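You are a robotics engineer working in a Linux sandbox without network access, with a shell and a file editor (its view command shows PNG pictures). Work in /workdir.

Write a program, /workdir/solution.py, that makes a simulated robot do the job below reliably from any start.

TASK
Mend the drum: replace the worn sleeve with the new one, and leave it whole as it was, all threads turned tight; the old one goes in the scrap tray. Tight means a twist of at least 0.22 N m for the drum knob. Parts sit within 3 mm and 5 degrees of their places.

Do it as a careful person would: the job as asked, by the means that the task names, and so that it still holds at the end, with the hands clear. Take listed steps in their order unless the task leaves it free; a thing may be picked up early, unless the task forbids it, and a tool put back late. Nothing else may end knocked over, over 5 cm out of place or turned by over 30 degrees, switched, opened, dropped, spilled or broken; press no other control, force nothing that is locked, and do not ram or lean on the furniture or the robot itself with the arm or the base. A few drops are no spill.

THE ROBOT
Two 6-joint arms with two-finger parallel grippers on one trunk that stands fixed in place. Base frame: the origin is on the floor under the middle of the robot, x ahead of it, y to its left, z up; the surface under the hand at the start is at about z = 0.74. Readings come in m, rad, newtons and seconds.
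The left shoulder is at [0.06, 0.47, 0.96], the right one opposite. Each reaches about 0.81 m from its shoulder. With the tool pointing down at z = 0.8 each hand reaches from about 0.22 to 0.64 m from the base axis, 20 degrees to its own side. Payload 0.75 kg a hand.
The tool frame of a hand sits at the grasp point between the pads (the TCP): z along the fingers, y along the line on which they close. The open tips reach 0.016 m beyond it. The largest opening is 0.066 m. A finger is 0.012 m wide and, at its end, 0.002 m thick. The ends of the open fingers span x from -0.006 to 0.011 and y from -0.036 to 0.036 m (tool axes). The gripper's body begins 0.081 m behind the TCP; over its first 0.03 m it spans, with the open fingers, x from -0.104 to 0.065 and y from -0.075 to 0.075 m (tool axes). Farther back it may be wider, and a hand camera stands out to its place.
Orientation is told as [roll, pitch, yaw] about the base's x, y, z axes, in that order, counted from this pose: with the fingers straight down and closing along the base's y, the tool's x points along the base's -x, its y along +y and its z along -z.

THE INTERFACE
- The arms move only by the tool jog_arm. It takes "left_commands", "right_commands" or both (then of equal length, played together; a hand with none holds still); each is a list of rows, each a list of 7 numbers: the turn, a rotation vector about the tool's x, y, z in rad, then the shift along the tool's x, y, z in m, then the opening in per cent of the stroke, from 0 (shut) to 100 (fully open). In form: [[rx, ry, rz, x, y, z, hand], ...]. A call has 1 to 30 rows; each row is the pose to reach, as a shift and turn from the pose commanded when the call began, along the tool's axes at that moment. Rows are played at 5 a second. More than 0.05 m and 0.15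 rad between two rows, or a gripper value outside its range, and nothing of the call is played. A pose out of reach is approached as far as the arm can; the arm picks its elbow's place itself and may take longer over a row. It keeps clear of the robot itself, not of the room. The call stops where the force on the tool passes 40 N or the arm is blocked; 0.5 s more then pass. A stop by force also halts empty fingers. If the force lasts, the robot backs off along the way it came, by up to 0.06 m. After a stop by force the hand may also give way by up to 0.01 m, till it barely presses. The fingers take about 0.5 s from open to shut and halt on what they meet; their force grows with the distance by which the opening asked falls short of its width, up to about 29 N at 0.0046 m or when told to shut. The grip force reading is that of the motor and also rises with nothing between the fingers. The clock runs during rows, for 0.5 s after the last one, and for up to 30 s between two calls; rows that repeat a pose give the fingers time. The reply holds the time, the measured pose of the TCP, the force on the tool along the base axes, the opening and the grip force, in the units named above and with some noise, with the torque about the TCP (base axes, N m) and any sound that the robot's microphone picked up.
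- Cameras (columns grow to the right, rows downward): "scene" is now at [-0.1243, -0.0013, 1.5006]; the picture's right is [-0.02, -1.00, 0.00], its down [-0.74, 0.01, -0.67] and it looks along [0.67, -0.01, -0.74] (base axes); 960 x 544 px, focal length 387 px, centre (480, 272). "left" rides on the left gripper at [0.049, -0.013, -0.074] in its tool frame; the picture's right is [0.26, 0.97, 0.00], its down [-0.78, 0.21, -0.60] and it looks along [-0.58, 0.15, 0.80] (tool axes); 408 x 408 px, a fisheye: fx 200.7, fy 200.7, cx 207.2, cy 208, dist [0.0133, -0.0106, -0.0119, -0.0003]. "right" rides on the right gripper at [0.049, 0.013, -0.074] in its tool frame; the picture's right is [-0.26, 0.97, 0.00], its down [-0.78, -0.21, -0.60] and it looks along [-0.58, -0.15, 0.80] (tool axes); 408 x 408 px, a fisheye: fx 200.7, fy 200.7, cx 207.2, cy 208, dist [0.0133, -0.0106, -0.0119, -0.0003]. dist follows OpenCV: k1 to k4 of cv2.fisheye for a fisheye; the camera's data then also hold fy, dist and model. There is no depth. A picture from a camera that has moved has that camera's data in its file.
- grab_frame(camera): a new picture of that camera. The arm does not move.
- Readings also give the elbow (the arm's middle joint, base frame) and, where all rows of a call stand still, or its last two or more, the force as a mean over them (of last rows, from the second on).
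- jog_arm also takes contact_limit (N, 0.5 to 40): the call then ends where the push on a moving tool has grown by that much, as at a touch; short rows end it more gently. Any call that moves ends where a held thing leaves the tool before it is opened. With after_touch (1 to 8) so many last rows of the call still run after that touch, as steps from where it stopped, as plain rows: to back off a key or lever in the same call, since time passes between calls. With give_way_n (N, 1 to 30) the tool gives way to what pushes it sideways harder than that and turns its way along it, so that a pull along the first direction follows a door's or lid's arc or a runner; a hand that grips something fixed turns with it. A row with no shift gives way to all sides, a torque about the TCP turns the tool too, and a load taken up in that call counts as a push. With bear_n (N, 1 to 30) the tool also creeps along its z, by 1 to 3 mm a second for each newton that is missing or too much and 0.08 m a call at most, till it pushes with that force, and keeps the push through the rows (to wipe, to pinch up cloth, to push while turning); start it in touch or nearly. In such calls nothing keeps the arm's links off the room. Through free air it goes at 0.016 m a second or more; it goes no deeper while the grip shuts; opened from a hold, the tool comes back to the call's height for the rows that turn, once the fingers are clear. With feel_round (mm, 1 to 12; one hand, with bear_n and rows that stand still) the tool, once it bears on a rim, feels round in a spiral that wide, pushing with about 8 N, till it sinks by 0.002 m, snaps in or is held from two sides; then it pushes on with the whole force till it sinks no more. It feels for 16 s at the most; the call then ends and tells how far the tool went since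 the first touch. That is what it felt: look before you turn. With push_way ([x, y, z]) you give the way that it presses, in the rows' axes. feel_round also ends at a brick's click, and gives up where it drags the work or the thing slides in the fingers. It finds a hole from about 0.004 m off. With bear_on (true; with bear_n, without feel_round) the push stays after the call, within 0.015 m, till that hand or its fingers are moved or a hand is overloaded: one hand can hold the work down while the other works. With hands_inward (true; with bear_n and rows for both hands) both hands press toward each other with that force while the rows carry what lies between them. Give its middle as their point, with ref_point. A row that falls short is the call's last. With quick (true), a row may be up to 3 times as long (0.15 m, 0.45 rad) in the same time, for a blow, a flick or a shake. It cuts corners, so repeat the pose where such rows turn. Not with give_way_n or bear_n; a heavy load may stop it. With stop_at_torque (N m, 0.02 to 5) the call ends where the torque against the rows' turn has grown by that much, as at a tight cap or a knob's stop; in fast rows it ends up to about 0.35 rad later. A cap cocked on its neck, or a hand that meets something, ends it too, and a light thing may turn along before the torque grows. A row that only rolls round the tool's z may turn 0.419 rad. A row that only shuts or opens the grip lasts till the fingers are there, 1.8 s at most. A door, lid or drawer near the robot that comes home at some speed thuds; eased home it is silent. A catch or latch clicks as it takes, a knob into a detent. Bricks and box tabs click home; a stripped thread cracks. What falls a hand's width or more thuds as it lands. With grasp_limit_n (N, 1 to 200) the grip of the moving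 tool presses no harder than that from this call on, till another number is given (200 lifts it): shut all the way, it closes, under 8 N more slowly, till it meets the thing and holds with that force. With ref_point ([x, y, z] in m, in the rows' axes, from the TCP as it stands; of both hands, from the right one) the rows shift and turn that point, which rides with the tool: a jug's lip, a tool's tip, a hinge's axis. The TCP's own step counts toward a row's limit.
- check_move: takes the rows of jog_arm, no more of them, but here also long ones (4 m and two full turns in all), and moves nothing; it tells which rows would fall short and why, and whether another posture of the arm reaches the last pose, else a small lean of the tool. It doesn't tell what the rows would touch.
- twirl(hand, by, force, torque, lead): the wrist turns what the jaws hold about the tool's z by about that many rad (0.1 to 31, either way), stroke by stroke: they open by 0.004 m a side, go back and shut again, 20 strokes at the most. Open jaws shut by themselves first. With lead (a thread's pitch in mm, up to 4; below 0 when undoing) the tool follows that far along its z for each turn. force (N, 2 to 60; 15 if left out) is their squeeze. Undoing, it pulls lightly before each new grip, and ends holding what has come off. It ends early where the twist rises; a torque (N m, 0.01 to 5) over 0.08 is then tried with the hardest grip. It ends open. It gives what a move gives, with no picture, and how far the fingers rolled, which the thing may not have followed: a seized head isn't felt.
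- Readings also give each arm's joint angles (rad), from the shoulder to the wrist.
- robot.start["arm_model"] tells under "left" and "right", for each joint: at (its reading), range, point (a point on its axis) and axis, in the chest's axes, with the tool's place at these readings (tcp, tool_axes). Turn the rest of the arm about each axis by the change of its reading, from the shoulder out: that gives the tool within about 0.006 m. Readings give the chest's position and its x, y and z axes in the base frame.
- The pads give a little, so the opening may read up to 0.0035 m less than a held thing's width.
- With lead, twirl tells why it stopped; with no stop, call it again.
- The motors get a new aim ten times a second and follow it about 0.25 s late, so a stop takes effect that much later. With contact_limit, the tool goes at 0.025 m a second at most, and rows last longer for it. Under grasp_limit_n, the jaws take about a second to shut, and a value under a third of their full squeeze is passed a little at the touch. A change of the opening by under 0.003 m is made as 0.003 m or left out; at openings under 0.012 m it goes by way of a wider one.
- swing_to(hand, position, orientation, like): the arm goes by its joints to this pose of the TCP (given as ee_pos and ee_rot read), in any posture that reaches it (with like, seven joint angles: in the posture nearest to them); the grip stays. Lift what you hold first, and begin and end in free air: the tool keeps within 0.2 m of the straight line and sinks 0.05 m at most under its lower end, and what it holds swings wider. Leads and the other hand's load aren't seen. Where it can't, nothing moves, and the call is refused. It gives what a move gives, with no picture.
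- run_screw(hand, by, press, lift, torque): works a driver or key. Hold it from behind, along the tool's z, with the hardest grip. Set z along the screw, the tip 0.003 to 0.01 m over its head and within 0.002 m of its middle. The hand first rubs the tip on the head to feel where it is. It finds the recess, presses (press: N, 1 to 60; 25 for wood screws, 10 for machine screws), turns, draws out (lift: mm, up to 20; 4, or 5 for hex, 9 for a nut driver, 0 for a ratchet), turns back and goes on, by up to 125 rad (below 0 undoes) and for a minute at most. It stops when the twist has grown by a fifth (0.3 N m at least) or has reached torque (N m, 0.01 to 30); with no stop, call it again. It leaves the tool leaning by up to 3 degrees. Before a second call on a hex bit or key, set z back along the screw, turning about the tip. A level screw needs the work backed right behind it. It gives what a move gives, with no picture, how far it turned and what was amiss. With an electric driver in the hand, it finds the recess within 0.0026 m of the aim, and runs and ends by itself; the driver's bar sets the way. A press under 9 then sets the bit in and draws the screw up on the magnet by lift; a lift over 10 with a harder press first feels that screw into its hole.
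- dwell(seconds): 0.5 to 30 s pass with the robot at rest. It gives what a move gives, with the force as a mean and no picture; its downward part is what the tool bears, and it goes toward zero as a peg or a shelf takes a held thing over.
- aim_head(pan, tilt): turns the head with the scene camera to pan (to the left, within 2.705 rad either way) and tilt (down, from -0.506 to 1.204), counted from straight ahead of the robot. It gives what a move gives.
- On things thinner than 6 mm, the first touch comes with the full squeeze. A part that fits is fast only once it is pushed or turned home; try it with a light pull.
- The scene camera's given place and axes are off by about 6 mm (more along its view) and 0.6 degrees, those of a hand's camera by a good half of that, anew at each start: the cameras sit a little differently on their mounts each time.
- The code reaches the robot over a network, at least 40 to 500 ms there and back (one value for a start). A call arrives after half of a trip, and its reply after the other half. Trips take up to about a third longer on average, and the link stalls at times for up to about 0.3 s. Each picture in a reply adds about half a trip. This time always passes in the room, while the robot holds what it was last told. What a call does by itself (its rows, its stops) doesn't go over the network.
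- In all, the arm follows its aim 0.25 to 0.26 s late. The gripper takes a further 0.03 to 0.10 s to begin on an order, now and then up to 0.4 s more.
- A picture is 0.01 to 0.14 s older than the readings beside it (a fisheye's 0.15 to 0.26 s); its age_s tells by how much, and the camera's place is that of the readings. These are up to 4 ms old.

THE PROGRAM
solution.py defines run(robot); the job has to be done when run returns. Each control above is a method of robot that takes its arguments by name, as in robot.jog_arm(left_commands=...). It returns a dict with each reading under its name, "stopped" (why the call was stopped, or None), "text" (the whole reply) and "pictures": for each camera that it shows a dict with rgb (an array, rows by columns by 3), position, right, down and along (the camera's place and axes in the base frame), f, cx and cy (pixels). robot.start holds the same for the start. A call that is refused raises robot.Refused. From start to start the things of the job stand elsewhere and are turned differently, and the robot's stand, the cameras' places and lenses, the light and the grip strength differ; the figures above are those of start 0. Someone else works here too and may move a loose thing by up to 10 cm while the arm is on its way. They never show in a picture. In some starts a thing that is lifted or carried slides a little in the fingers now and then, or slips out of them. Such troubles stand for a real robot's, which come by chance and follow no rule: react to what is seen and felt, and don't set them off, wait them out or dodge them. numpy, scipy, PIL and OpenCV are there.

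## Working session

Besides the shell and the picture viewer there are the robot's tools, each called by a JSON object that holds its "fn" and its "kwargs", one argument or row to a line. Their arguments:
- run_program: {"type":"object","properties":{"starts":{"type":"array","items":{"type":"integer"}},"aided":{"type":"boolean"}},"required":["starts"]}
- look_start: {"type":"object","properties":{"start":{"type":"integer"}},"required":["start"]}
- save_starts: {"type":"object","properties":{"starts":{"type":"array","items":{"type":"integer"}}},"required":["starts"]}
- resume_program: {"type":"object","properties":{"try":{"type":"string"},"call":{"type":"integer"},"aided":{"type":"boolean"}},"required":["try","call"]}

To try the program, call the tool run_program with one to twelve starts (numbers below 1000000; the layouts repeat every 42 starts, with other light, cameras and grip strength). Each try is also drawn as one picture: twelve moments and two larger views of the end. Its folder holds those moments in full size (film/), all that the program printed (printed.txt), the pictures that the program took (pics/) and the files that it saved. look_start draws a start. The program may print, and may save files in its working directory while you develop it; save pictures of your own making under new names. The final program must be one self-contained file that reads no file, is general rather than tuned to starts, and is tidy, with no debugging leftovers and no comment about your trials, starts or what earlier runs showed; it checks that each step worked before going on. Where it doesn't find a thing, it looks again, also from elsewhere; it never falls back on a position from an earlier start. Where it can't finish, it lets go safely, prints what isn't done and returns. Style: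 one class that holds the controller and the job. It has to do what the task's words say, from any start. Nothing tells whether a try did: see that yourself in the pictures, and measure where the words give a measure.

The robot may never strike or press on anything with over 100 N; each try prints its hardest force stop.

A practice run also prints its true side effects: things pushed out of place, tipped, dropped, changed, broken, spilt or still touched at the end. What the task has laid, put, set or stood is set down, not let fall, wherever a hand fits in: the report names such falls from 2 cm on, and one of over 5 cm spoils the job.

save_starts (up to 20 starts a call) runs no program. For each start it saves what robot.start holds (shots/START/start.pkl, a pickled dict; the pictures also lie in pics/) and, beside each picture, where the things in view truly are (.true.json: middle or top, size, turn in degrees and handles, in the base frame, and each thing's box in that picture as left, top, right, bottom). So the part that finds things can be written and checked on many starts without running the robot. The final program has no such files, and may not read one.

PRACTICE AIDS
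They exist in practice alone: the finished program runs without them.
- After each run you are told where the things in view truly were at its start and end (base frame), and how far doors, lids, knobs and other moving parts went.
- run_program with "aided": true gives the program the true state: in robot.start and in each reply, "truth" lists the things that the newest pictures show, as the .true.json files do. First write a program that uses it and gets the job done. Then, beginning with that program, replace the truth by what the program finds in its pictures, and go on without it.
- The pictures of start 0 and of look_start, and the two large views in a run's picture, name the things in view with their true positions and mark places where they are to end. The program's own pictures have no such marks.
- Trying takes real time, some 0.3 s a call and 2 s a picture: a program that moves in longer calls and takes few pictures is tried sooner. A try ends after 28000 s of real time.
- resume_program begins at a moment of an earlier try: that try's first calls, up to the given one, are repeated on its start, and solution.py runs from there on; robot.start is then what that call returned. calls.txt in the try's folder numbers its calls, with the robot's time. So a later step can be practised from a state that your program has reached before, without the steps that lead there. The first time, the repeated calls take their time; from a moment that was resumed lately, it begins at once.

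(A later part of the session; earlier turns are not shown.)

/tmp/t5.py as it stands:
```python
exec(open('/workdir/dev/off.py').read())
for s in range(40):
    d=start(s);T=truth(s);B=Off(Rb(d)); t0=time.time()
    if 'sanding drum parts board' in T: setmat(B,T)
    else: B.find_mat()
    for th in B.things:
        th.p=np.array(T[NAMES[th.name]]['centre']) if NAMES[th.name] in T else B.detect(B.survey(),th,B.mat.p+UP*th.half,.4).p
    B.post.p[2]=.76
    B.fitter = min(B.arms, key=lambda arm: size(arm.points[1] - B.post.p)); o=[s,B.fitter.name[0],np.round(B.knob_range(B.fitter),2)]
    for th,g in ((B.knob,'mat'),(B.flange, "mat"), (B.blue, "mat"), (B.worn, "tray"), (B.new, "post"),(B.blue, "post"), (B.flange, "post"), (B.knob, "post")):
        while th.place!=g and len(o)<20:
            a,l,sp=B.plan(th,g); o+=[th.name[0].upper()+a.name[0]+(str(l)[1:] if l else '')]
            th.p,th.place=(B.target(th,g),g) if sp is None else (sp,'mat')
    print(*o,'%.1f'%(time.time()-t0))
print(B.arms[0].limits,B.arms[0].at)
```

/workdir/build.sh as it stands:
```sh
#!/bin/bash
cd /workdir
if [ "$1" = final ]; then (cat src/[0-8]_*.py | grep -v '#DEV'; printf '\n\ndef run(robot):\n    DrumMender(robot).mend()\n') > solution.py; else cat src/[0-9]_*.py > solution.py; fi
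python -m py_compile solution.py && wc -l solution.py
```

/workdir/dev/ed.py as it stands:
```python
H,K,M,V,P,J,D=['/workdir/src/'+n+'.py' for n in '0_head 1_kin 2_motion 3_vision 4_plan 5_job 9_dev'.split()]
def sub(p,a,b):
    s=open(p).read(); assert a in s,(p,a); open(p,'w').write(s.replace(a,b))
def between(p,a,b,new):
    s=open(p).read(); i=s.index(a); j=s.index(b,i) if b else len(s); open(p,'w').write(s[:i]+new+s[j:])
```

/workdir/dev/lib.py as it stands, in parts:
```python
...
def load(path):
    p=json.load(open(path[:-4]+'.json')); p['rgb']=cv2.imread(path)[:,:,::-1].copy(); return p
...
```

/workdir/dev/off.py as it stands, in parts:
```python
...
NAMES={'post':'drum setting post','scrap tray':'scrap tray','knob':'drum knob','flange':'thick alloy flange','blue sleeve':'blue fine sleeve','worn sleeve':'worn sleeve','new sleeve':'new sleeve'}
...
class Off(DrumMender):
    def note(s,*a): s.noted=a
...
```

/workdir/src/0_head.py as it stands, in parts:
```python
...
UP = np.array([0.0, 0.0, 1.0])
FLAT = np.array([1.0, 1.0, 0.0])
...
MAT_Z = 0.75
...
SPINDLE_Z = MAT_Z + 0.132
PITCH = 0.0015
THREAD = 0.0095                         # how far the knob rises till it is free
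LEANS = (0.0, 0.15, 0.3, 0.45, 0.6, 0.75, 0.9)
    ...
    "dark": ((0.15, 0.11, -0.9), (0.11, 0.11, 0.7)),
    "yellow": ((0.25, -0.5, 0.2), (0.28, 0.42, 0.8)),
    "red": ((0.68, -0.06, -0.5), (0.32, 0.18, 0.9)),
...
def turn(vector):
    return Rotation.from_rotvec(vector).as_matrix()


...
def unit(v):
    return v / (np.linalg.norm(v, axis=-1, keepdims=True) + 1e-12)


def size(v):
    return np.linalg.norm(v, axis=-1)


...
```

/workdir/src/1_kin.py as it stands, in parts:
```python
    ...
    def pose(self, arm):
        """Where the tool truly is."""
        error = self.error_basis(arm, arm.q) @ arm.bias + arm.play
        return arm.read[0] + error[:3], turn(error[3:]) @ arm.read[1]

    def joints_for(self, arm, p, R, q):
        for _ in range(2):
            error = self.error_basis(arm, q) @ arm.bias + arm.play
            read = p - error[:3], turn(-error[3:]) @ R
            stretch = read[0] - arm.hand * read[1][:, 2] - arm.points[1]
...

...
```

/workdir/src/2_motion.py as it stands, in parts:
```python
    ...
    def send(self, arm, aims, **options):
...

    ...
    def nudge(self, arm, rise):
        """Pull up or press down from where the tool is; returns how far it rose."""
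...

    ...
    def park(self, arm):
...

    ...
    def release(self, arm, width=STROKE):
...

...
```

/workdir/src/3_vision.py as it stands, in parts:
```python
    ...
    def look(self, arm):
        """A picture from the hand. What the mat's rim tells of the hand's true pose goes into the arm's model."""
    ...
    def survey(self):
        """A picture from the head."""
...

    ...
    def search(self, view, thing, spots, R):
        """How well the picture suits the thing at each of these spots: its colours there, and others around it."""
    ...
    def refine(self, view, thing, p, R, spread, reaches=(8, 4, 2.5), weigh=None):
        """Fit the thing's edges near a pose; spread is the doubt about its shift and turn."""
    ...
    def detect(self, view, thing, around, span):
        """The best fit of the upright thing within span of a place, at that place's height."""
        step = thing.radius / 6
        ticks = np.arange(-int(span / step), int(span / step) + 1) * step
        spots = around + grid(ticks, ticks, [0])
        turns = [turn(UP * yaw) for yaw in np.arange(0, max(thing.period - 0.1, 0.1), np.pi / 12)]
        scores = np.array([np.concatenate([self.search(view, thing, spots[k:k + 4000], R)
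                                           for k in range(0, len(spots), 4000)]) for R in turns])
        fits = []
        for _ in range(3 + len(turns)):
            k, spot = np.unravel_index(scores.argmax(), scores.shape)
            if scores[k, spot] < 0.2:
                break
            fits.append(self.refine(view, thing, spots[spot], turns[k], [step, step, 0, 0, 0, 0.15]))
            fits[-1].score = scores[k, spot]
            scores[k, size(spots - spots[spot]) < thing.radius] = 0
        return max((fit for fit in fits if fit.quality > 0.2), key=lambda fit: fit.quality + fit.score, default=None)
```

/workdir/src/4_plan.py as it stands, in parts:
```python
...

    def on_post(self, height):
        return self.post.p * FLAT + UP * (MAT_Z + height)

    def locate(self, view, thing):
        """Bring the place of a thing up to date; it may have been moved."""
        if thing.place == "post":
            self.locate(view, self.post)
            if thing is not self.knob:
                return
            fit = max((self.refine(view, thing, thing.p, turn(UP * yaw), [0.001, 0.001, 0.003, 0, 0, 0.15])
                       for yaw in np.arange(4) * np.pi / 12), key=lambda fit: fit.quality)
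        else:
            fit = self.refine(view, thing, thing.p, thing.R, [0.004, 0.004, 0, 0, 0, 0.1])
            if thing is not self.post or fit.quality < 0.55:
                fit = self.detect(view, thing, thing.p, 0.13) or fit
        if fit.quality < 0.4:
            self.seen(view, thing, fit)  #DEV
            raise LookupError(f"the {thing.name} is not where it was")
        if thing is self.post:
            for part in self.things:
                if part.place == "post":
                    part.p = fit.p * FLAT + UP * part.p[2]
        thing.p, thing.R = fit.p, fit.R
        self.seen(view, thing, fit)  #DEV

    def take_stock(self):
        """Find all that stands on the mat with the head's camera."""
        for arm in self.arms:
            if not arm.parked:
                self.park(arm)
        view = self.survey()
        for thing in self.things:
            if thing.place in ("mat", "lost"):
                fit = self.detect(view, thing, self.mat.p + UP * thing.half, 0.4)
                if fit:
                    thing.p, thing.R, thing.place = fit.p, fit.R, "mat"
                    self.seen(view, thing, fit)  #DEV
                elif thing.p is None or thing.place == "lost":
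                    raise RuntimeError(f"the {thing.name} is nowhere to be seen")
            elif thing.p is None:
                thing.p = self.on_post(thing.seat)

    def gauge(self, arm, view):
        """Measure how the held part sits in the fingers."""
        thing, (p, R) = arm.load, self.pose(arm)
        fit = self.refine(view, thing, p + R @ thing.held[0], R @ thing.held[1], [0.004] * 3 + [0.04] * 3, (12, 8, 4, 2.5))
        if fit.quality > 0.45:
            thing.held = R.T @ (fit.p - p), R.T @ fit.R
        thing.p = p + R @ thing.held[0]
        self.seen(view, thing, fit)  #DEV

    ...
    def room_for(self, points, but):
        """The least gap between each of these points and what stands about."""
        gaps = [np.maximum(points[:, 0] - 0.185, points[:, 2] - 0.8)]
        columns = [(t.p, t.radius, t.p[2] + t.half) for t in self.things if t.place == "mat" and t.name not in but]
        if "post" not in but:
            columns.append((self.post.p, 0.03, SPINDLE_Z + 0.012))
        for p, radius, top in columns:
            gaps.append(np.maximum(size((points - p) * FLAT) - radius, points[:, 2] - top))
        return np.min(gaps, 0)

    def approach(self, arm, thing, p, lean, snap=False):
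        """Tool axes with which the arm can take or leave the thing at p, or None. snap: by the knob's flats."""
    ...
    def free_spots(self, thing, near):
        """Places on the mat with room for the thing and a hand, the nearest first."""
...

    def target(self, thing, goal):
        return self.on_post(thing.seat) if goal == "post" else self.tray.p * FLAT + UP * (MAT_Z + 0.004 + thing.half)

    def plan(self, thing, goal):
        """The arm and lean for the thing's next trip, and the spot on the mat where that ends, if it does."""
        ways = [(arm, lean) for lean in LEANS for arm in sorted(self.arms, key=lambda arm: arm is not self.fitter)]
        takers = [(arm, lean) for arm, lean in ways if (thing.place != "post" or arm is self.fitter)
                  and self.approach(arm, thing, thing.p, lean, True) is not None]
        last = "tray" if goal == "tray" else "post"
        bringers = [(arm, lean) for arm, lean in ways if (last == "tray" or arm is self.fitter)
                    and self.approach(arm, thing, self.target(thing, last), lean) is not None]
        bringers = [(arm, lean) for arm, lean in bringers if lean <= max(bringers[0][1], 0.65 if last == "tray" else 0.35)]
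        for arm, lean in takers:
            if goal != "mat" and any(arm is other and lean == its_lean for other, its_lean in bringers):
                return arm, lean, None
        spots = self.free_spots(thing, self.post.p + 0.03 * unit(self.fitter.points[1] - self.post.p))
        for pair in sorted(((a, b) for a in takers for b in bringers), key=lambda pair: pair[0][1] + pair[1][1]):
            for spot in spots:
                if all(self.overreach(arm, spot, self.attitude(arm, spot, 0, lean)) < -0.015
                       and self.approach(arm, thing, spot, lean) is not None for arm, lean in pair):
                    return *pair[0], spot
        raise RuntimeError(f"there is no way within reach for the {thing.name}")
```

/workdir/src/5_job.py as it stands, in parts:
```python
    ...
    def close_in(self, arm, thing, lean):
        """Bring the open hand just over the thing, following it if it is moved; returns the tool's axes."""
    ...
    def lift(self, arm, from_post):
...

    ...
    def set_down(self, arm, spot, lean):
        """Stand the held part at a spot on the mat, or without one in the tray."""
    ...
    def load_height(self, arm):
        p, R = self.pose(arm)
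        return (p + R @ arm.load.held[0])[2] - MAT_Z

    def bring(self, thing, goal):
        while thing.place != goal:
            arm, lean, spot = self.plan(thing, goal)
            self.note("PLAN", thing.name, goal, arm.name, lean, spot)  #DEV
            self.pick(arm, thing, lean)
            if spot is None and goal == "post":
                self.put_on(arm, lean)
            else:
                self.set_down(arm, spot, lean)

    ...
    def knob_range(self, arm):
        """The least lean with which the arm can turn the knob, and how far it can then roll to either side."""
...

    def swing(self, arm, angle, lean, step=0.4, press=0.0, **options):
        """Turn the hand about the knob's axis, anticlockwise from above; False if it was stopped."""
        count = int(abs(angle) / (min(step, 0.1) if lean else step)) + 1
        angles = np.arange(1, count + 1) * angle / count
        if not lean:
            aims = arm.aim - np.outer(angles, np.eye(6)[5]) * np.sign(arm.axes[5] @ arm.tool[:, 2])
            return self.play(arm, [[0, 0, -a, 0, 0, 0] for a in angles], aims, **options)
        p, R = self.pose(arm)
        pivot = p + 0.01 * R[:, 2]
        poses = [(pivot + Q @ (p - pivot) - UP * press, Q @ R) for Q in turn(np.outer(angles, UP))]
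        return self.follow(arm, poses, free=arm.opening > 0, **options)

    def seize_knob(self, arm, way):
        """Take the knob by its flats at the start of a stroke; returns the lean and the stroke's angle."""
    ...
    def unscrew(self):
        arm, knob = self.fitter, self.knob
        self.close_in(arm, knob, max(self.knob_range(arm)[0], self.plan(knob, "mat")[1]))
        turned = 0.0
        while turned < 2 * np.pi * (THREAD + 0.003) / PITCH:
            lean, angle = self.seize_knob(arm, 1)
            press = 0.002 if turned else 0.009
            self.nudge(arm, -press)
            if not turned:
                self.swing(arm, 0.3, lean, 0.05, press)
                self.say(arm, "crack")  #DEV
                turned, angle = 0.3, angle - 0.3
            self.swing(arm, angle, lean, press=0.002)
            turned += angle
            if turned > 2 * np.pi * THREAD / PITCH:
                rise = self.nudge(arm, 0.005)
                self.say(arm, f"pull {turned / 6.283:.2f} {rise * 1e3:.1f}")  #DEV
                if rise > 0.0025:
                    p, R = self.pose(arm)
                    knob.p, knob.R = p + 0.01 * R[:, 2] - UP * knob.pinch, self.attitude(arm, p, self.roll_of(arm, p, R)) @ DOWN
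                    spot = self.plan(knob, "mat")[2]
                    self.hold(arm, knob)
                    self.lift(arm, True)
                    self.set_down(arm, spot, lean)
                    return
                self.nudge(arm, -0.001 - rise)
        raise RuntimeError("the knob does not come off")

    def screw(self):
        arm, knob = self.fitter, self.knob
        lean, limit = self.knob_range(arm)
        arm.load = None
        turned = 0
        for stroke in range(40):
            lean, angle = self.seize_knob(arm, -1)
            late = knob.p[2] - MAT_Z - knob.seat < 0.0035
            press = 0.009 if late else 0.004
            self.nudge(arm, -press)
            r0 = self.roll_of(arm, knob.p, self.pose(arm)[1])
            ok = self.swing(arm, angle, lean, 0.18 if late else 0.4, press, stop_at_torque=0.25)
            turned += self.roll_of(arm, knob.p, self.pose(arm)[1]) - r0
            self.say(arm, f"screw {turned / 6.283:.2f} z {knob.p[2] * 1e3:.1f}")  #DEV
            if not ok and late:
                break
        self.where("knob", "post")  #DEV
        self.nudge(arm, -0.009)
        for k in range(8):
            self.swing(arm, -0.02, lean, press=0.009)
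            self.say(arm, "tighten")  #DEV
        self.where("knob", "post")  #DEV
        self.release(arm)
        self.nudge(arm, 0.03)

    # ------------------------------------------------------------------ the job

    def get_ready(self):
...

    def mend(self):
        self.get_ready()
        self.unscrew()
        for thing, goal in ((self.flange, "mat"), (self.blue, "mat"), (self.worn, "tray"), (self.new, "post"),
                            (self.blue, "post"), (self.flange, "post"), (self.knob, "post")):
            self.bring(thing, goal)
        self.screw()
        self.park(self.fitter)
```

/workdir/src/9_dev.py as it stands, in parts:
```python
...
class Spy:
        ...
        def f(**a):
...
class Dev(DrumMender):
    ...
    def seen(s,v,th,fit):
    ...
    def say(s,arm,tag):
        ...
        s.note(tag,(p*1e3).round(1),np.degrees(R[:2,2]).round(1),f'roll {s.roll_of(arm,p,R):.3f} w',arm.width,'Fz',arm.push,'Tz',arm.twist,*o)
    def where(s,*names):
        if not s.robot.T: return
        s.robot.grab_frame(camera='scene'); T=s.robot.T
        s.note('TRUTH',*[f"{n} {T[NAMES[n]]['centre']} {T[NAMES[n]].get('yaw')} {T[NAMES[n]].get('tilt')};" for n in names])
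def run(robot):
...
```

```bash
cd /workdir && python - <<'E'
exec(open('dev/ed.py').read())
between(H,'    "yellow"','}\n','''    "yellow": ((0.27, -0.52, 0.0), (0.28, 0.42, 1.1)),
    "red": ((0.72, -0.1, -0.9), (0.36, 0.2, 1.4)),
    "blue": ((-0.19, 0.42, -0.6), (0.2, 0.2, 1.3)),
    "tan": ((0.25, -0.14, -0.35), (0.13, 0.15, 1.0)),
''')
sub(V,'[step, step, 0, 0, 0, 0.15]','[step, step, 0.003, 0, 0, 0.15]')
between(P,'    def on_post','    def gauge','''    def on_post(self, height):
        return self.post.p + UP * (height - self.post.half)

    def height(self, p):
        return (p - self.on_post(0))[2]

    def record(self, thing, fit):
        if thing is self.post:
            for part in self.things:
                if part.place == "post":
                    part.p = fit.p + UP * ((part.seat if part.p is None else self.height(part.p)) - thing.half)
        thing.p, thing.R = fit.p, fit.R

    def locate(self, view, thing):
        """Bring the place of a thing up to date; it may have been moved."""
        if thing.place == "post":
            self.locate(view, self.post)
            if thing is not self.knob:
                return
            fit = max((self.refine(view, thing, thing.p, turn(UP * yaw), [0.001, 0.001, 0.003, 0, 0, 0.15])
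                       for yaw in np.arange(4) * np.pi / 12), key=lambda fit: fit.quality)
        else:
            p = thing.p * FLAT + UP * (MAT_Z + thing.half + TRAY_FLOOR * (thing.place == "tray"))
            fit = self.refine(view, thing, p, thing.R, [0.004, 0.004, 0.002, 0, 0, 0.1])
            if thing is not self.post or fit.quality < 0.55:
                fit = self.detect(view, thing, p, 0.13) or fit
        self.seen(view, thing, fit)  #DEV
        if fit.quality < 0.4:
            raise LookupError(f"the {thing.name} is not where it was")
        self.record(thing, fit)

    def glance(self):
        """Note what has plainly been moved on the mat."""
        view = self.survey()
        for thing in self.things:
            if thing.place == "mat" and self.search(view, thing, thing.p[None], thing.R)[0] < 0.3:
                fit = self.detect(view, thing, thing.p, 0.13)
                if fit and min(fit.quality, fit.score) > 0.55:
                    self.record(thing, fit)
                    self.seen(view, thing, fit)  #DEV

    def take_stock(self):
        """Find all that stands on the mat with the head's camera."""
        for arm in self.arms:
            if not arm.parked:
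                self.park(arm)
        view = self.survey()
        for thing in self.things:
            if thing.place in ("mat", "lost"):
                fit = self.detect(view, thing, self.mat.p + UP * thing.half, 0.4)
                if fit:
                    self.record(thing, fit)
                    thing.place = "mat"
                    self.seen(view, thing, fit)  #DEV
                elif thing.p is None or thing.place == "lost":
                    raise RuntimeError(f"the {thing.name} is nowhere to be seen")

''')
sub(H,'PITCH = 0.0015\n','TRAY_FLOOR = 0.004\nPITCH = 0.0015\n'); sub(P,'MAT_Z + 0.004 + thing.half','MAT_Z + TRAY_FLOOR + thing.half')
sub(P,'points[:, 0] - 0.185, points[:, 2] - 0.8)','points[:, 0] - 0.18, points[:, 2] - 0.835)')
sub(P,'self.post.p + 0.03 * unit(self.fitter.points[1] - self.post.p))','self.post.p + [-0.03, 0.06 * np.sign(self.fitter.points[1][1]), 0])')
sub(J,"return (p + R @ arm.load.held[0])[2] - MAT_Z","return self.height(p + R @ arm.load.held[0])")
sub(J,"""        while thing.place != goal:
""","""        while thing.place != goal:
            self.glance()
""")
between(J,'    def screw','    # ------------------------------------------------------------------ the job','''    def wind_up(self, arm):
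        """Bear down and add twist in small steps; True if the knob holds against it."""
        self.nudge(arm, -0.009)
        twists = []
        for _ in range(9):
            p, R = self.pose(arm)
            Q = turn(-0.015 * UP)
            self.send(arm, [arm.aim + self.joints_for(arm, p + 0.01 * (R - Q @ R)[:, 2], Q @ R, arm.q) - arm.q])
            twists.append(arm.twist)
            if min(twists[-2:]) > TIGHT:
                break
        self.say(arm, f"wind {twists}")  #DEV
        return min(twists[-2:]) > TIGHT

    def screw(self):
        arm, knob = self.fitter, self.knob
        self.bring(knob, "post")
        if not arm.load:
            self.close_in(arm, knob, self.knob_lean())
        heights = []
        for _ in range(50):
            lean, angle = self.seize_knob(arm, -1)
            heights.append(self.height(knob.p) - knob.seat)
            late = heights[-1] < 0.0035
            press = 0.009 if late else 0.004
            self.nudge(arm, -press)
            free = self.swing(arm, angle, lean, 0.18 if late else 0.4, press, stop_at_torque=0.25)
            self.say(arm, f"screw {heights[-1] * 1e3:.1f}")  #DEV
            if (not free or arm.twist > 0.35) and self.wind_up(arm):
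                break
        else:
            raise RuntimeError("the knob does not get tight")
        self.release(arm)
        self.nudge(arm, 0.03)
        self.locate(self.look(arm), knob)
        self.note("FINAL", self.height(knob.p) - knob.seat)  #DEV

''')
sub(J,"max(self.knob_range(arm)[0], self.plan(knob, \"mat\")[1])","self.knob_lean()")
sub(J,"    def swing(self","""    def knob_lean(self):
        return max(self.knob_range(self.fitter)[0], self.plan(self.knob, "mat")[1])

    def swing(self""")
sub(H,'LEANS =','TIGHT = 0.47                            # the twist to read, in N m: the 0.22 asked for, the wrist\'s friction and a margin\nLEANS =')
between(J,'    def mend',None,'''    def recover(self):
        """Get the hands free and clear, and see afresh where things are."""
        for arm in self.arms:
            if arm.load:
                thing, lean = arm.load, np.arcsin(size(arm.load.held[1][:2, 2]))
                self.lift(arm, True)
                self.set_down(arm, next(spot for spot in self.free_spots(thing, thing.p)
                                        if self.approach(arm, thing, spot, lean) is not None), lean)
            elif arm.opening < 100:
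                self.release(arm)
        self.take_stock()

    def attempt(self, step, *args):
        trouble = None
        for _ in range(5):
            try:
                if trouble:
                    self.recover()
                return step(*args)
            except LookupError as error:
                trouble = error
                self.trouble()  #DEV
        raise RuntimeError(trouble)

    def mend(self):
        self.get_ready()
        self.attempt(self.unscrew)
        for thing, goal in ((self.knob, "mat"), (self.flange, "mat"), (self.blue, "mat"), (self.worn, "tray"),
                            (self.new, "post"), (self.blue, "post"), (self.flange, "post")):
            self.attempt(self.bring, thing, goal)
        self.attempt(self.screw)
        self.park(self.fitter)
''')
sub(J,'''        arm, knob = self.fitter, self.knob
        self.close_in(arm, knob, self.knob_lean())
        turned''','''        arm, knob = self.fitter, self.knob
        if knob.place != "post":
            return
        self.close_in(arm, knob, self.knob_lean())
        turned''')
sub(D,"    def where(","""    def trouble(s):
        import sys; e=sys.exc_info(); w=[f.name for f in traceback.extract_tb(e[2])]; s.note('TROUBLE',repr(e[1]),w); print('TROUBLE',s.robot.n,repr(e[1])); s.where(*NAMES)
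    def where(""")
sub(D,"for n in names])","for n in names if NAMES[n] in T])")
E
timeout 200 python /tmp/t5.py | tail -14; ./build.sh
```

```text
32 l [0.  2.6] Kl Fl Bl Wl.3 Nl Bl Fl Kl 0.1
33 l [0.  2.6] Kl.15 Fl.15 Bl.15 Wl.15 Wr.15 Nl.15 Bl.15 Fl.15 Kl.15 0.1
34 l [0.  2.6] Kl Fl Bl Wl.3 Wr Nl Bl Fl Kl 0.1
35 l [0.  2.6] Kl Fl Bl Wl Nl Bl Fl Kl 0.1
36 l [0.  2.6] Kl Fl Bl Wl.15 Nl Bl Fl Kl 0.1
37 l [0.  2.6] Kl Fl Bl Wl Wr Nl Bl Fl Kl 0.1
38 l [0.  2.6] Kl Fl Bl Wl Wr Nl Bl Fl Kl 0.1
39 r [0.15 1.1 ] Kr.15 Fr.15 Br.15 Wr.15 Nl Nr.15 Br.15 Fr.15 Kr.15 0.1
[[-3.05  3.05]
 [-1.82  1.22]
 [ 0.03  3.11]
 [-3.05  3.05]
 [-1.83  2.2 ]
 [-3.05  3.05]] [0.95 0.5  0.99 0.   1.66 0.95]
1077 solution.py
```

{"fn": "run_program", "kwargs": {
  "starts": [2,3,5,7,8,12,24,26],
  "aided": true
}}

```text
start 2: the program ran to its end; ended at 648 s after 371 calls; force stops 0; side effects: none; picture: runs/014_start2/film.png
truly, at the start (base frame, m): drum setting post middle [0.321, 0.175, 0.816], turned -104.0 degrees; wide steel flange middle [0.321, 0.175, 0.779], turned -104.0 degrees; new sleeve middle [0.453, 0.18, 0.769], turned 23.0 degrees; blue fine sleeve middle [0.321, 0.175, 0.839], turned -104.0 degrees; thick alloy flange middle [0.321, 0.175, 0.864], turned -104.0 degrees; drum knob middle [0.321, 0.175, 0.88], turned -104.0 degrees; worn sleeve middle [0.321, 0.175, 0.801], turned -104.0 degrees; scrap tray top [0.443, -0.163, 0.754], turned -92.0 degrees; sanding drum parts board middle [0.39, 0.088, 0.745], turned -92.0 degrees; scrap tray middle [0.443, -0.163, 0.764], turned -92.0 degrees
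truly, at the end (base frame, m): drum setting post middle [0.323, 0.172, 0.816], turned -106.0 degrees; wide steel flange middle [0.323, 0.172, 0.779], turned -106.0 degrees; new sleeve middle [0.323, 0.172, 0.801], turned -11.0 degrees; blue fine sleeve middle [0.323, 0.172, 0.839], turned -107.0 degrees; thick alloy flange middle [0.323, 0.172, 0.863], turned -104.0 degrees; drum knob middle [0.323, 0.172, 0.88], turned -147.0 degrees; worn sleeve middle [0.442, -0.163, 0.773], turned -163.0 degrees; scrap tray top [0.443, -0.164, 0.754], turned -92.0 degrees

start 3: the program ran to its end; ended at 701 s after 398 calls; force stops 0; side effects: none; picture: runs/014_start3/film.png
truly, at the start (base frame, m): drum setting post middle [0.394, -0.072, 0.816], turned -137.0 degrees; wide steel flange middle [0.394, -0.072, 0.779], turned -137.0 degrees; new sleeve middle [0.409, 0.084, 0.769], turned 117.0 degrees; blue fine sleeve middle [0.394, -0.072, 0.839], turned -137.0 degrees; thick alloy flange middle [0.394, -0.072, 0.864], turned -137.0 degrees; drum knob middle [0.394, -0.072, 0.88], turned -137.0 degrees; worn sleeve middle [0.394, -0.072, 0.801], turned -137.0 degrees; scrap tray top [0.468, -0.267, 0.754], turned -90.0 degrees; sanding drum parts board middle [0.408, -0.017, 0.745], turned -90.0 degrees; scrap tray middle [0.468, -0.267, 0.764], turned -90.0 degrees
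truly, at the end (base frame, m): drum setting post middle [0.396, -0.069, 0.816], turned -138.0 degrees; wide steel flange middle [0.396, -0.069, 0.779], turned -139.0 degrees; new sleeve middle [0.397, -0.068, 0.801], turned 39.0 degrees; blue fine sleeve middle [0.396, -0.068, 0.839], turned -141.0 degrees; thick alloy flange middle [0.396, -0.068, 0.863], turned -145.0 degrees; drum knob middle [0.396, -0.069, 0.88], turned 178.0 degrees; worn sleeve middle [0.468, -0.266, 0.773], turned -162.0 degrees; scrap tray top [0.468, -0.267, 0.754], turned -90.0 degrees; scrap tray middle [0.468, -0.267, 0.764], turned -90.0 degrees
TROUBLE 188 LookupError('the new sleeve has to be taken another way')

start 5: the program ran to its end; ended at 578 s after 355 calls; force stops 0; side effects: none; picture: runs/014_start5/film.png
truly, at the start (base frame, m): drum setting post middle [0.424, 0.152, 0.816], turned -76.0 degrees; wide steel flange middle [0.424, 0.152, 0.779], turned -76.0 degrees; new sleeve middle [0.424, 0.356, 0.769], turned -7.0 degrees; blue fine sleeve middle [0.424, 0.152, 0.839], turned -76.0 degrees; thick alloy flange middle [0.424, 0.152, 0.864], turned -76.0 degrees; drum knob middle [0.424, 0.152, 0.88], turned -76.0 degrees; worn sleeve middle [0.424, 0.152, 0.801], turned -76.0 degrees; scrap tray top [0.423, -0.027, 0.754], turned -86.0 degrees; scrap tray middle [0.423, -0.027, 0.764], turned -86.0 degrees; sanding drum parts board middle [0.345, 0.219, 0.745], turned -86.0 degrees
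truly, at the end (base frame, m): drum setting post middle [0.427, 0.15, 0.816], turned -78.0 degrees; wide steel flange middle [0.426, 0.15, 0.779], turned -78.0 degrees; new sleeve middle [0.426, 0.15, 0.801], turned -33.0 degrees; blue fine sleeve middle [0.426, 0.15, 0.839], turned -78.0 degrees; thick alloy flange middle [0.427, 0.149, 0.863], turned -86.0 degrees; drum knob middle [0.427, 0.15, 0.88], turned -139.0 degrees; worn sleeve middle [0.423, -0.024, 0.773], turned -88.0 degrees; scrap tray top [0.423, -0.027, 0.754], turned -86.0 degrees; sanding drum parts board middle [0.346, 0.218, 0.745], turned -86.0 degrees; blue work t-shirt middle [0.662, 0.479, 0.784], its own corners (two of the hem, then the upper outer ends) [[0.568, 0.471, 0.743], [0.672, 0.497, 0.742], [0.581, 0.351, 0.752], [0.593, 0.539, 0.741]], the middle of its top edge [0.772, 0.447, 0.745], 12% lying open
TROUBLE 215 LookupError('the flange has to be taken another way')

start 7: the program ran to its end; ended at 531 s after 334 calls; force stops 0; side effects: none; picture: runs/014_start7/film.png
truly, at the start (base frame, m): drum setting post middle [0.317, 0.21, 0.816], turned -38.0 degrees; wide steel flange middle [0.317, 0.21, 0.779], turned -38.0 degrees; new sleeve middle [0.383, 0.416, 0.769], turned -94.0 degrees; blue fine sleeve middle [0.317, 0.21, 0.839], turned -38.0 degrees; thick alloy flange middle [0.317, 0.21, 0.864], turned -38.0 degrees; drum knob middle [0.317, 0.21, 0.88], turned -38.0 degrees; worn sleeve middle [0.317, 0.21, 0.801], turned -38.0 degrees; scrap tray top [0.374, -0.064, 0.754], turned -90.0 degrees
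truly, at the end (base frame, m): drum setting post middle [0.32, 0.208, 0.816], turned -42.0 degrees; wide steel flange middle [0.319, 0.208, 0.779], turned -42.0 degrees; new sleeve middle [0.32, 0.207, 0.801], turned -132.0 degrees; blue fine sleeve middle [0.32, 0.208, 0.839], turned -43.0 degrees; thick alloy flange middle [0.32, 0.208, 0.863], turned -41.0 degrees; drum knob middle [0.32, 0.208, 0.88], turned -82.0 degrees; worn sleeve middle [0.374, -0.065, 0.773], turned -53.0 degrees; scrap tray top [0.374, -0.064, 0.754], turned -90.0 degrees; sanding drum parts board middle [0.314, 0.185, 0.745], turned -90.0 degrees

start 8: the program ran to its end; ended at 556 s after 346 calls; force stops 0; side effects: none; picture: runs/014_start8/film.png
truly, at the start (base frame, m): drum setting post middle [0.322, 0.107, 0.816], turned -79.0 degrees; wide steel flange middle [0.322, 0.107, 0.779], turned -79.0 degrees; new sleeve middle [0.444, 0.156, 0.769], turned -32.0 degrees; blue fine sleeve middle [0.322, 0.107, 0.839], turned -79.0 degrees; thick alloy flange middle [0.322, 0.107, 0.864], turned -79.0 degrees; drum knob middle [0.322, 0.107, 0.88], turned -79.0 degrees; worn sleeve middle [0.322, 0.107, 0.801], turned -79.0 degrees; scrap tray top [0.488, 0.053, 0.754], turned 0.0 degrees; sanding drum parts board middle [0.387, 0.045, 0.745], turned -88.0 degrees; scrap tray middle [0.488, 0.053, 0.764], turned 0.0 degrees
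truly, at the end (base frame, m): drum setting post middle [0.325, 0.104, 0.816], turned -80.0 degrees; wide steel flange middle [0.325, 0.104, 0.779], turned -79.0 degrees; new sleeve middle [0.324, 0.104, 0.801], turned -31.0 degrees; blue fine sleeve middle [0.324, 0.105, 0.839], turned -78.0 degrees; thick alloy flange middle [0.324, 0.105, 0.863], turned -78.0 degrees; drum knob middle [0.325, 0.104, 0.88], turned -84.0 degrees; worn sleeve middle [0.487, 0.053, 0.773], turned -69.0 degrees; scrap tray top [0.488, 0.053, 0.754], turned 0.0 degrees

start 12: the program ran to its end; ended at 237 s after 177 calls; force stops 1, the hardest at 57 N; side effects: drum worn is still touched; picture: runs/014_start12/film.png
truly, at the start (base frame, m): drum setting post middle [0.412, 0.203, 0.816], turned -135.0 degrees; wide steel flange middle [0.412, 0.203, 0.779], turned -135.0 degrees; new sleeve middle [0.398, 0.459, 0.769], turned 7.0 degrees; blue fine sleeve middle [0.412, 0.203, 0.839], turned -135.0 degrees; thick alloy flange middle [0.412, 0.203, 0.864], turned -135.0 degrees; drum knob middle [0.412, 0.203, 0.88], turned -135.0 degrees; worn sleeve middle [0.412, 0.203, 0.801], turned -135.0 degrees; scrap tray top [0.491, -0.063, 0.754], turned -91.0 degrees; scrap tray middle [0.491, -0.063, 0.764], turned -91.0 degrees; sanding drum parts board middle [0.437, 0.189, 0.745], turned -91.0 degrees
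truly, at the end (base frame, m): drum setting post middle [0.412, 0.202, 0.816], turned -136.0 degrees; wide steel flange middle [0.412, 0.202, 0.779], turned -136.0 degrees; rubber drum core middle [0.411, 0.202, 0.82], turned -136.0 degrees; new sleeve middle [0.398, 0.459, 0.769], turned 7.0 degrees; blue fine sleeve middle [0.536, 0.272, 0.769], turned -123.0 degrees; thick alloy flange middle [0.458, 0.331, 0.755], turned -122.0 degrees; drum knob middle [0.36, 0.328, 0.761], turned -7.0 degrees; worn sleeve middle [0.411, 0.202, 0.802], turned -136.0 degrees; scrap tray top [0.491, -0.063, 0.754], turned -91.0 degrees; sanding drum parts board middle [0.437, 0.189, 0.745], turned -91.0 degrees; scrap tray middle [0.491, -0.063, 0.764], turned -91.0 degrees; sanding drum leaflet middle [0.741, 0.041, 0.873], turned -94.0 degrees
TROUBLE 156 LookupError('the hand did not get to its place')
(r); return r
              ~~~~~~~~~~~~~~^^^^^
           ~~~~~~~~~~~~^^
Refused: row 6 steps farther than a row can; nothing moved

start 24: the program ran to its end; ended at 1178 s after 563 calls; force stops 0; side effects: none; picture: runs/014_start24/film.png
truly, at the start (base frame, m): drum setting post middle [0.478, 0.08, 0.816], turned -34.0 degrees; wide steel flange middle [0.478, 0.08, 0.779], turned -34.0 degrees; new sleeve middle [0.573, 0.242, 0.769], turned -31.0 degrees; blue fine sleeve middle [0.478, 0.08, 0.839], turned -34.0 degrees; thick alloy flange middle [0.478, 0.08, 0.864], turned -34.0 degrees; drum knob middle [0.478, 0.08, 0.88], turned -34.0 degrees; worn sleeve middle [0.478, 0.08, 0.801], turned -34.0 degrees; scrap tray top [0.523, -0.142, 0.754], turned -91.0 degrees; scrap tray middle [0.523, -0.142, 0.764], turned -91.0 degrees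; sanding drum parts board middle [0.468, 0.109, 0.745], turned -91.0 degrees
truly, at the end (base frame, m): drum setting post middle [0.485, 0.073, 0.816], turned -108.0 degrees; wide steel flange middle [0.485, 0.074, 0.779], turned -106.0 degrees; new sleeve middle [0.486, 0.073, 0.801], turned -127.0 degrees; blue fine sleeve middle [0.486, 0.074, 0.839], turned -105.0 degrees; thick alloy flange middle [0.486, 0.074, 0.863], turned -105.0 degrees; drum knob middle [0.485, 0.073, 0.88], turned -161.0 degrees; worn sleeve middle [0.522, -0.141, 0.773], turned -65.0 degrees; scrap tray top [0.523, -0.142, 0.754], turned -91.0 degrees

start 26: the program ran to its end; ended at 164 s after 107 calls; force stops 0; side effects: none; picture: runs/014_start26/film.png
truly, at the start (base frame, m): drum setting post middle [0.382, 0.078, 0.816], turned -81.0 degrees; wide steel flange middle [0.382, 0.078, 0.779], turned -81.0 degrees; new sleeve middle [0.251, 0.177, 0.769], turned -106.0 degrees; blue fine sleeve middle [0.382, 0.078, 0.839], turned -81.0 degrees; thick alloy flange middle [0.382, 0.078, 0.864], turned -81.0 degrees; drum knob middle [0.382, 0.078, 0.88], turned -81.0 degrees; worn sleeve middle [0.382, 0.078, 0.801], turned -81.0 degrees; scrap tray top [0.369, -0.149, 0.754], turned -93.0 degrees; scrap tray middle [0.369, -0.149, 0.764], turned -93.0 degrees; sanding drum parts board middle [0.323, 0.104, 0.745], turned -93.0 degrees; sanding drum leaflet middle [0.674, -0.085, 0.873], turned -98.0 degrees
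truly, at the end (base frame, m): drum setting post middle [0.383, 0.077, 0.816], turned -81.0 degrees; wide steel flange middle [0.383, 0.077, 0.779], turned -80.0 degrees; new sleeve middle [0.251, 0.177, 0.769], turned -106.0 degrees; blue fine sleeve middle [0.382, 0.077, 0.839], turned -80.0 degrees; thick alloy flange middle [0.383, 0.077, 0.864], turned -83.0 degrees; drum knob middle [0.383, 0.077, 0.884], turned 156.0 degrees; worn sleeve middle [0.382, 0.077, 0.801], turned -80.0 degrees; scrap tray top [0.369, -0.15, 0.754], turned -93.0 degrees; sanding drum parts board middle [0.324, 0.103, 0.745], turned -93.0 degrees; scrap tray middle [0.369, -0.15, 0.764], turned -93.0 degrees; sanding drum leaflet middle [0.674, -0.085, 0.873], turned -98.0 degrees; blue work t-shirt middle [0.662, 0.38, 0.784], its own corners (two of the hem, then the upper outer ends) [[0.568, 0.372, 0.743], [0.672, 0.398, 0.742], [0.581, 0.251, 0.752], [0.593, 0.439, 0.741]], the middle of its top edge [0.772, 0.348, 0.745], 12% lying open
TROUBLE 21 LookupError('the post has been moved')
TROUBLE 45 LookupError('the knob is not where it was')
TROUBLE 65 LookupError('the knob is not where it was')
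TROUBLE 86 LookupError('the knob is not where it was')
TROUBLE 106 LookupError('the knob is not where it was')
:
  File "solution.py", line 1075, in run
    try: s.mend()
         ~~~~~~^^
  File "solution.py", line 1026, in mend
    self.attempt(self.unscrew)
    ~~~~~~~~~~~~^^^^^^^^^^^^^^
  File "solution.py", line 1022, in attempt
    raise RuntimeError(trouble)
RuntimeError: the knob is not where it was
```

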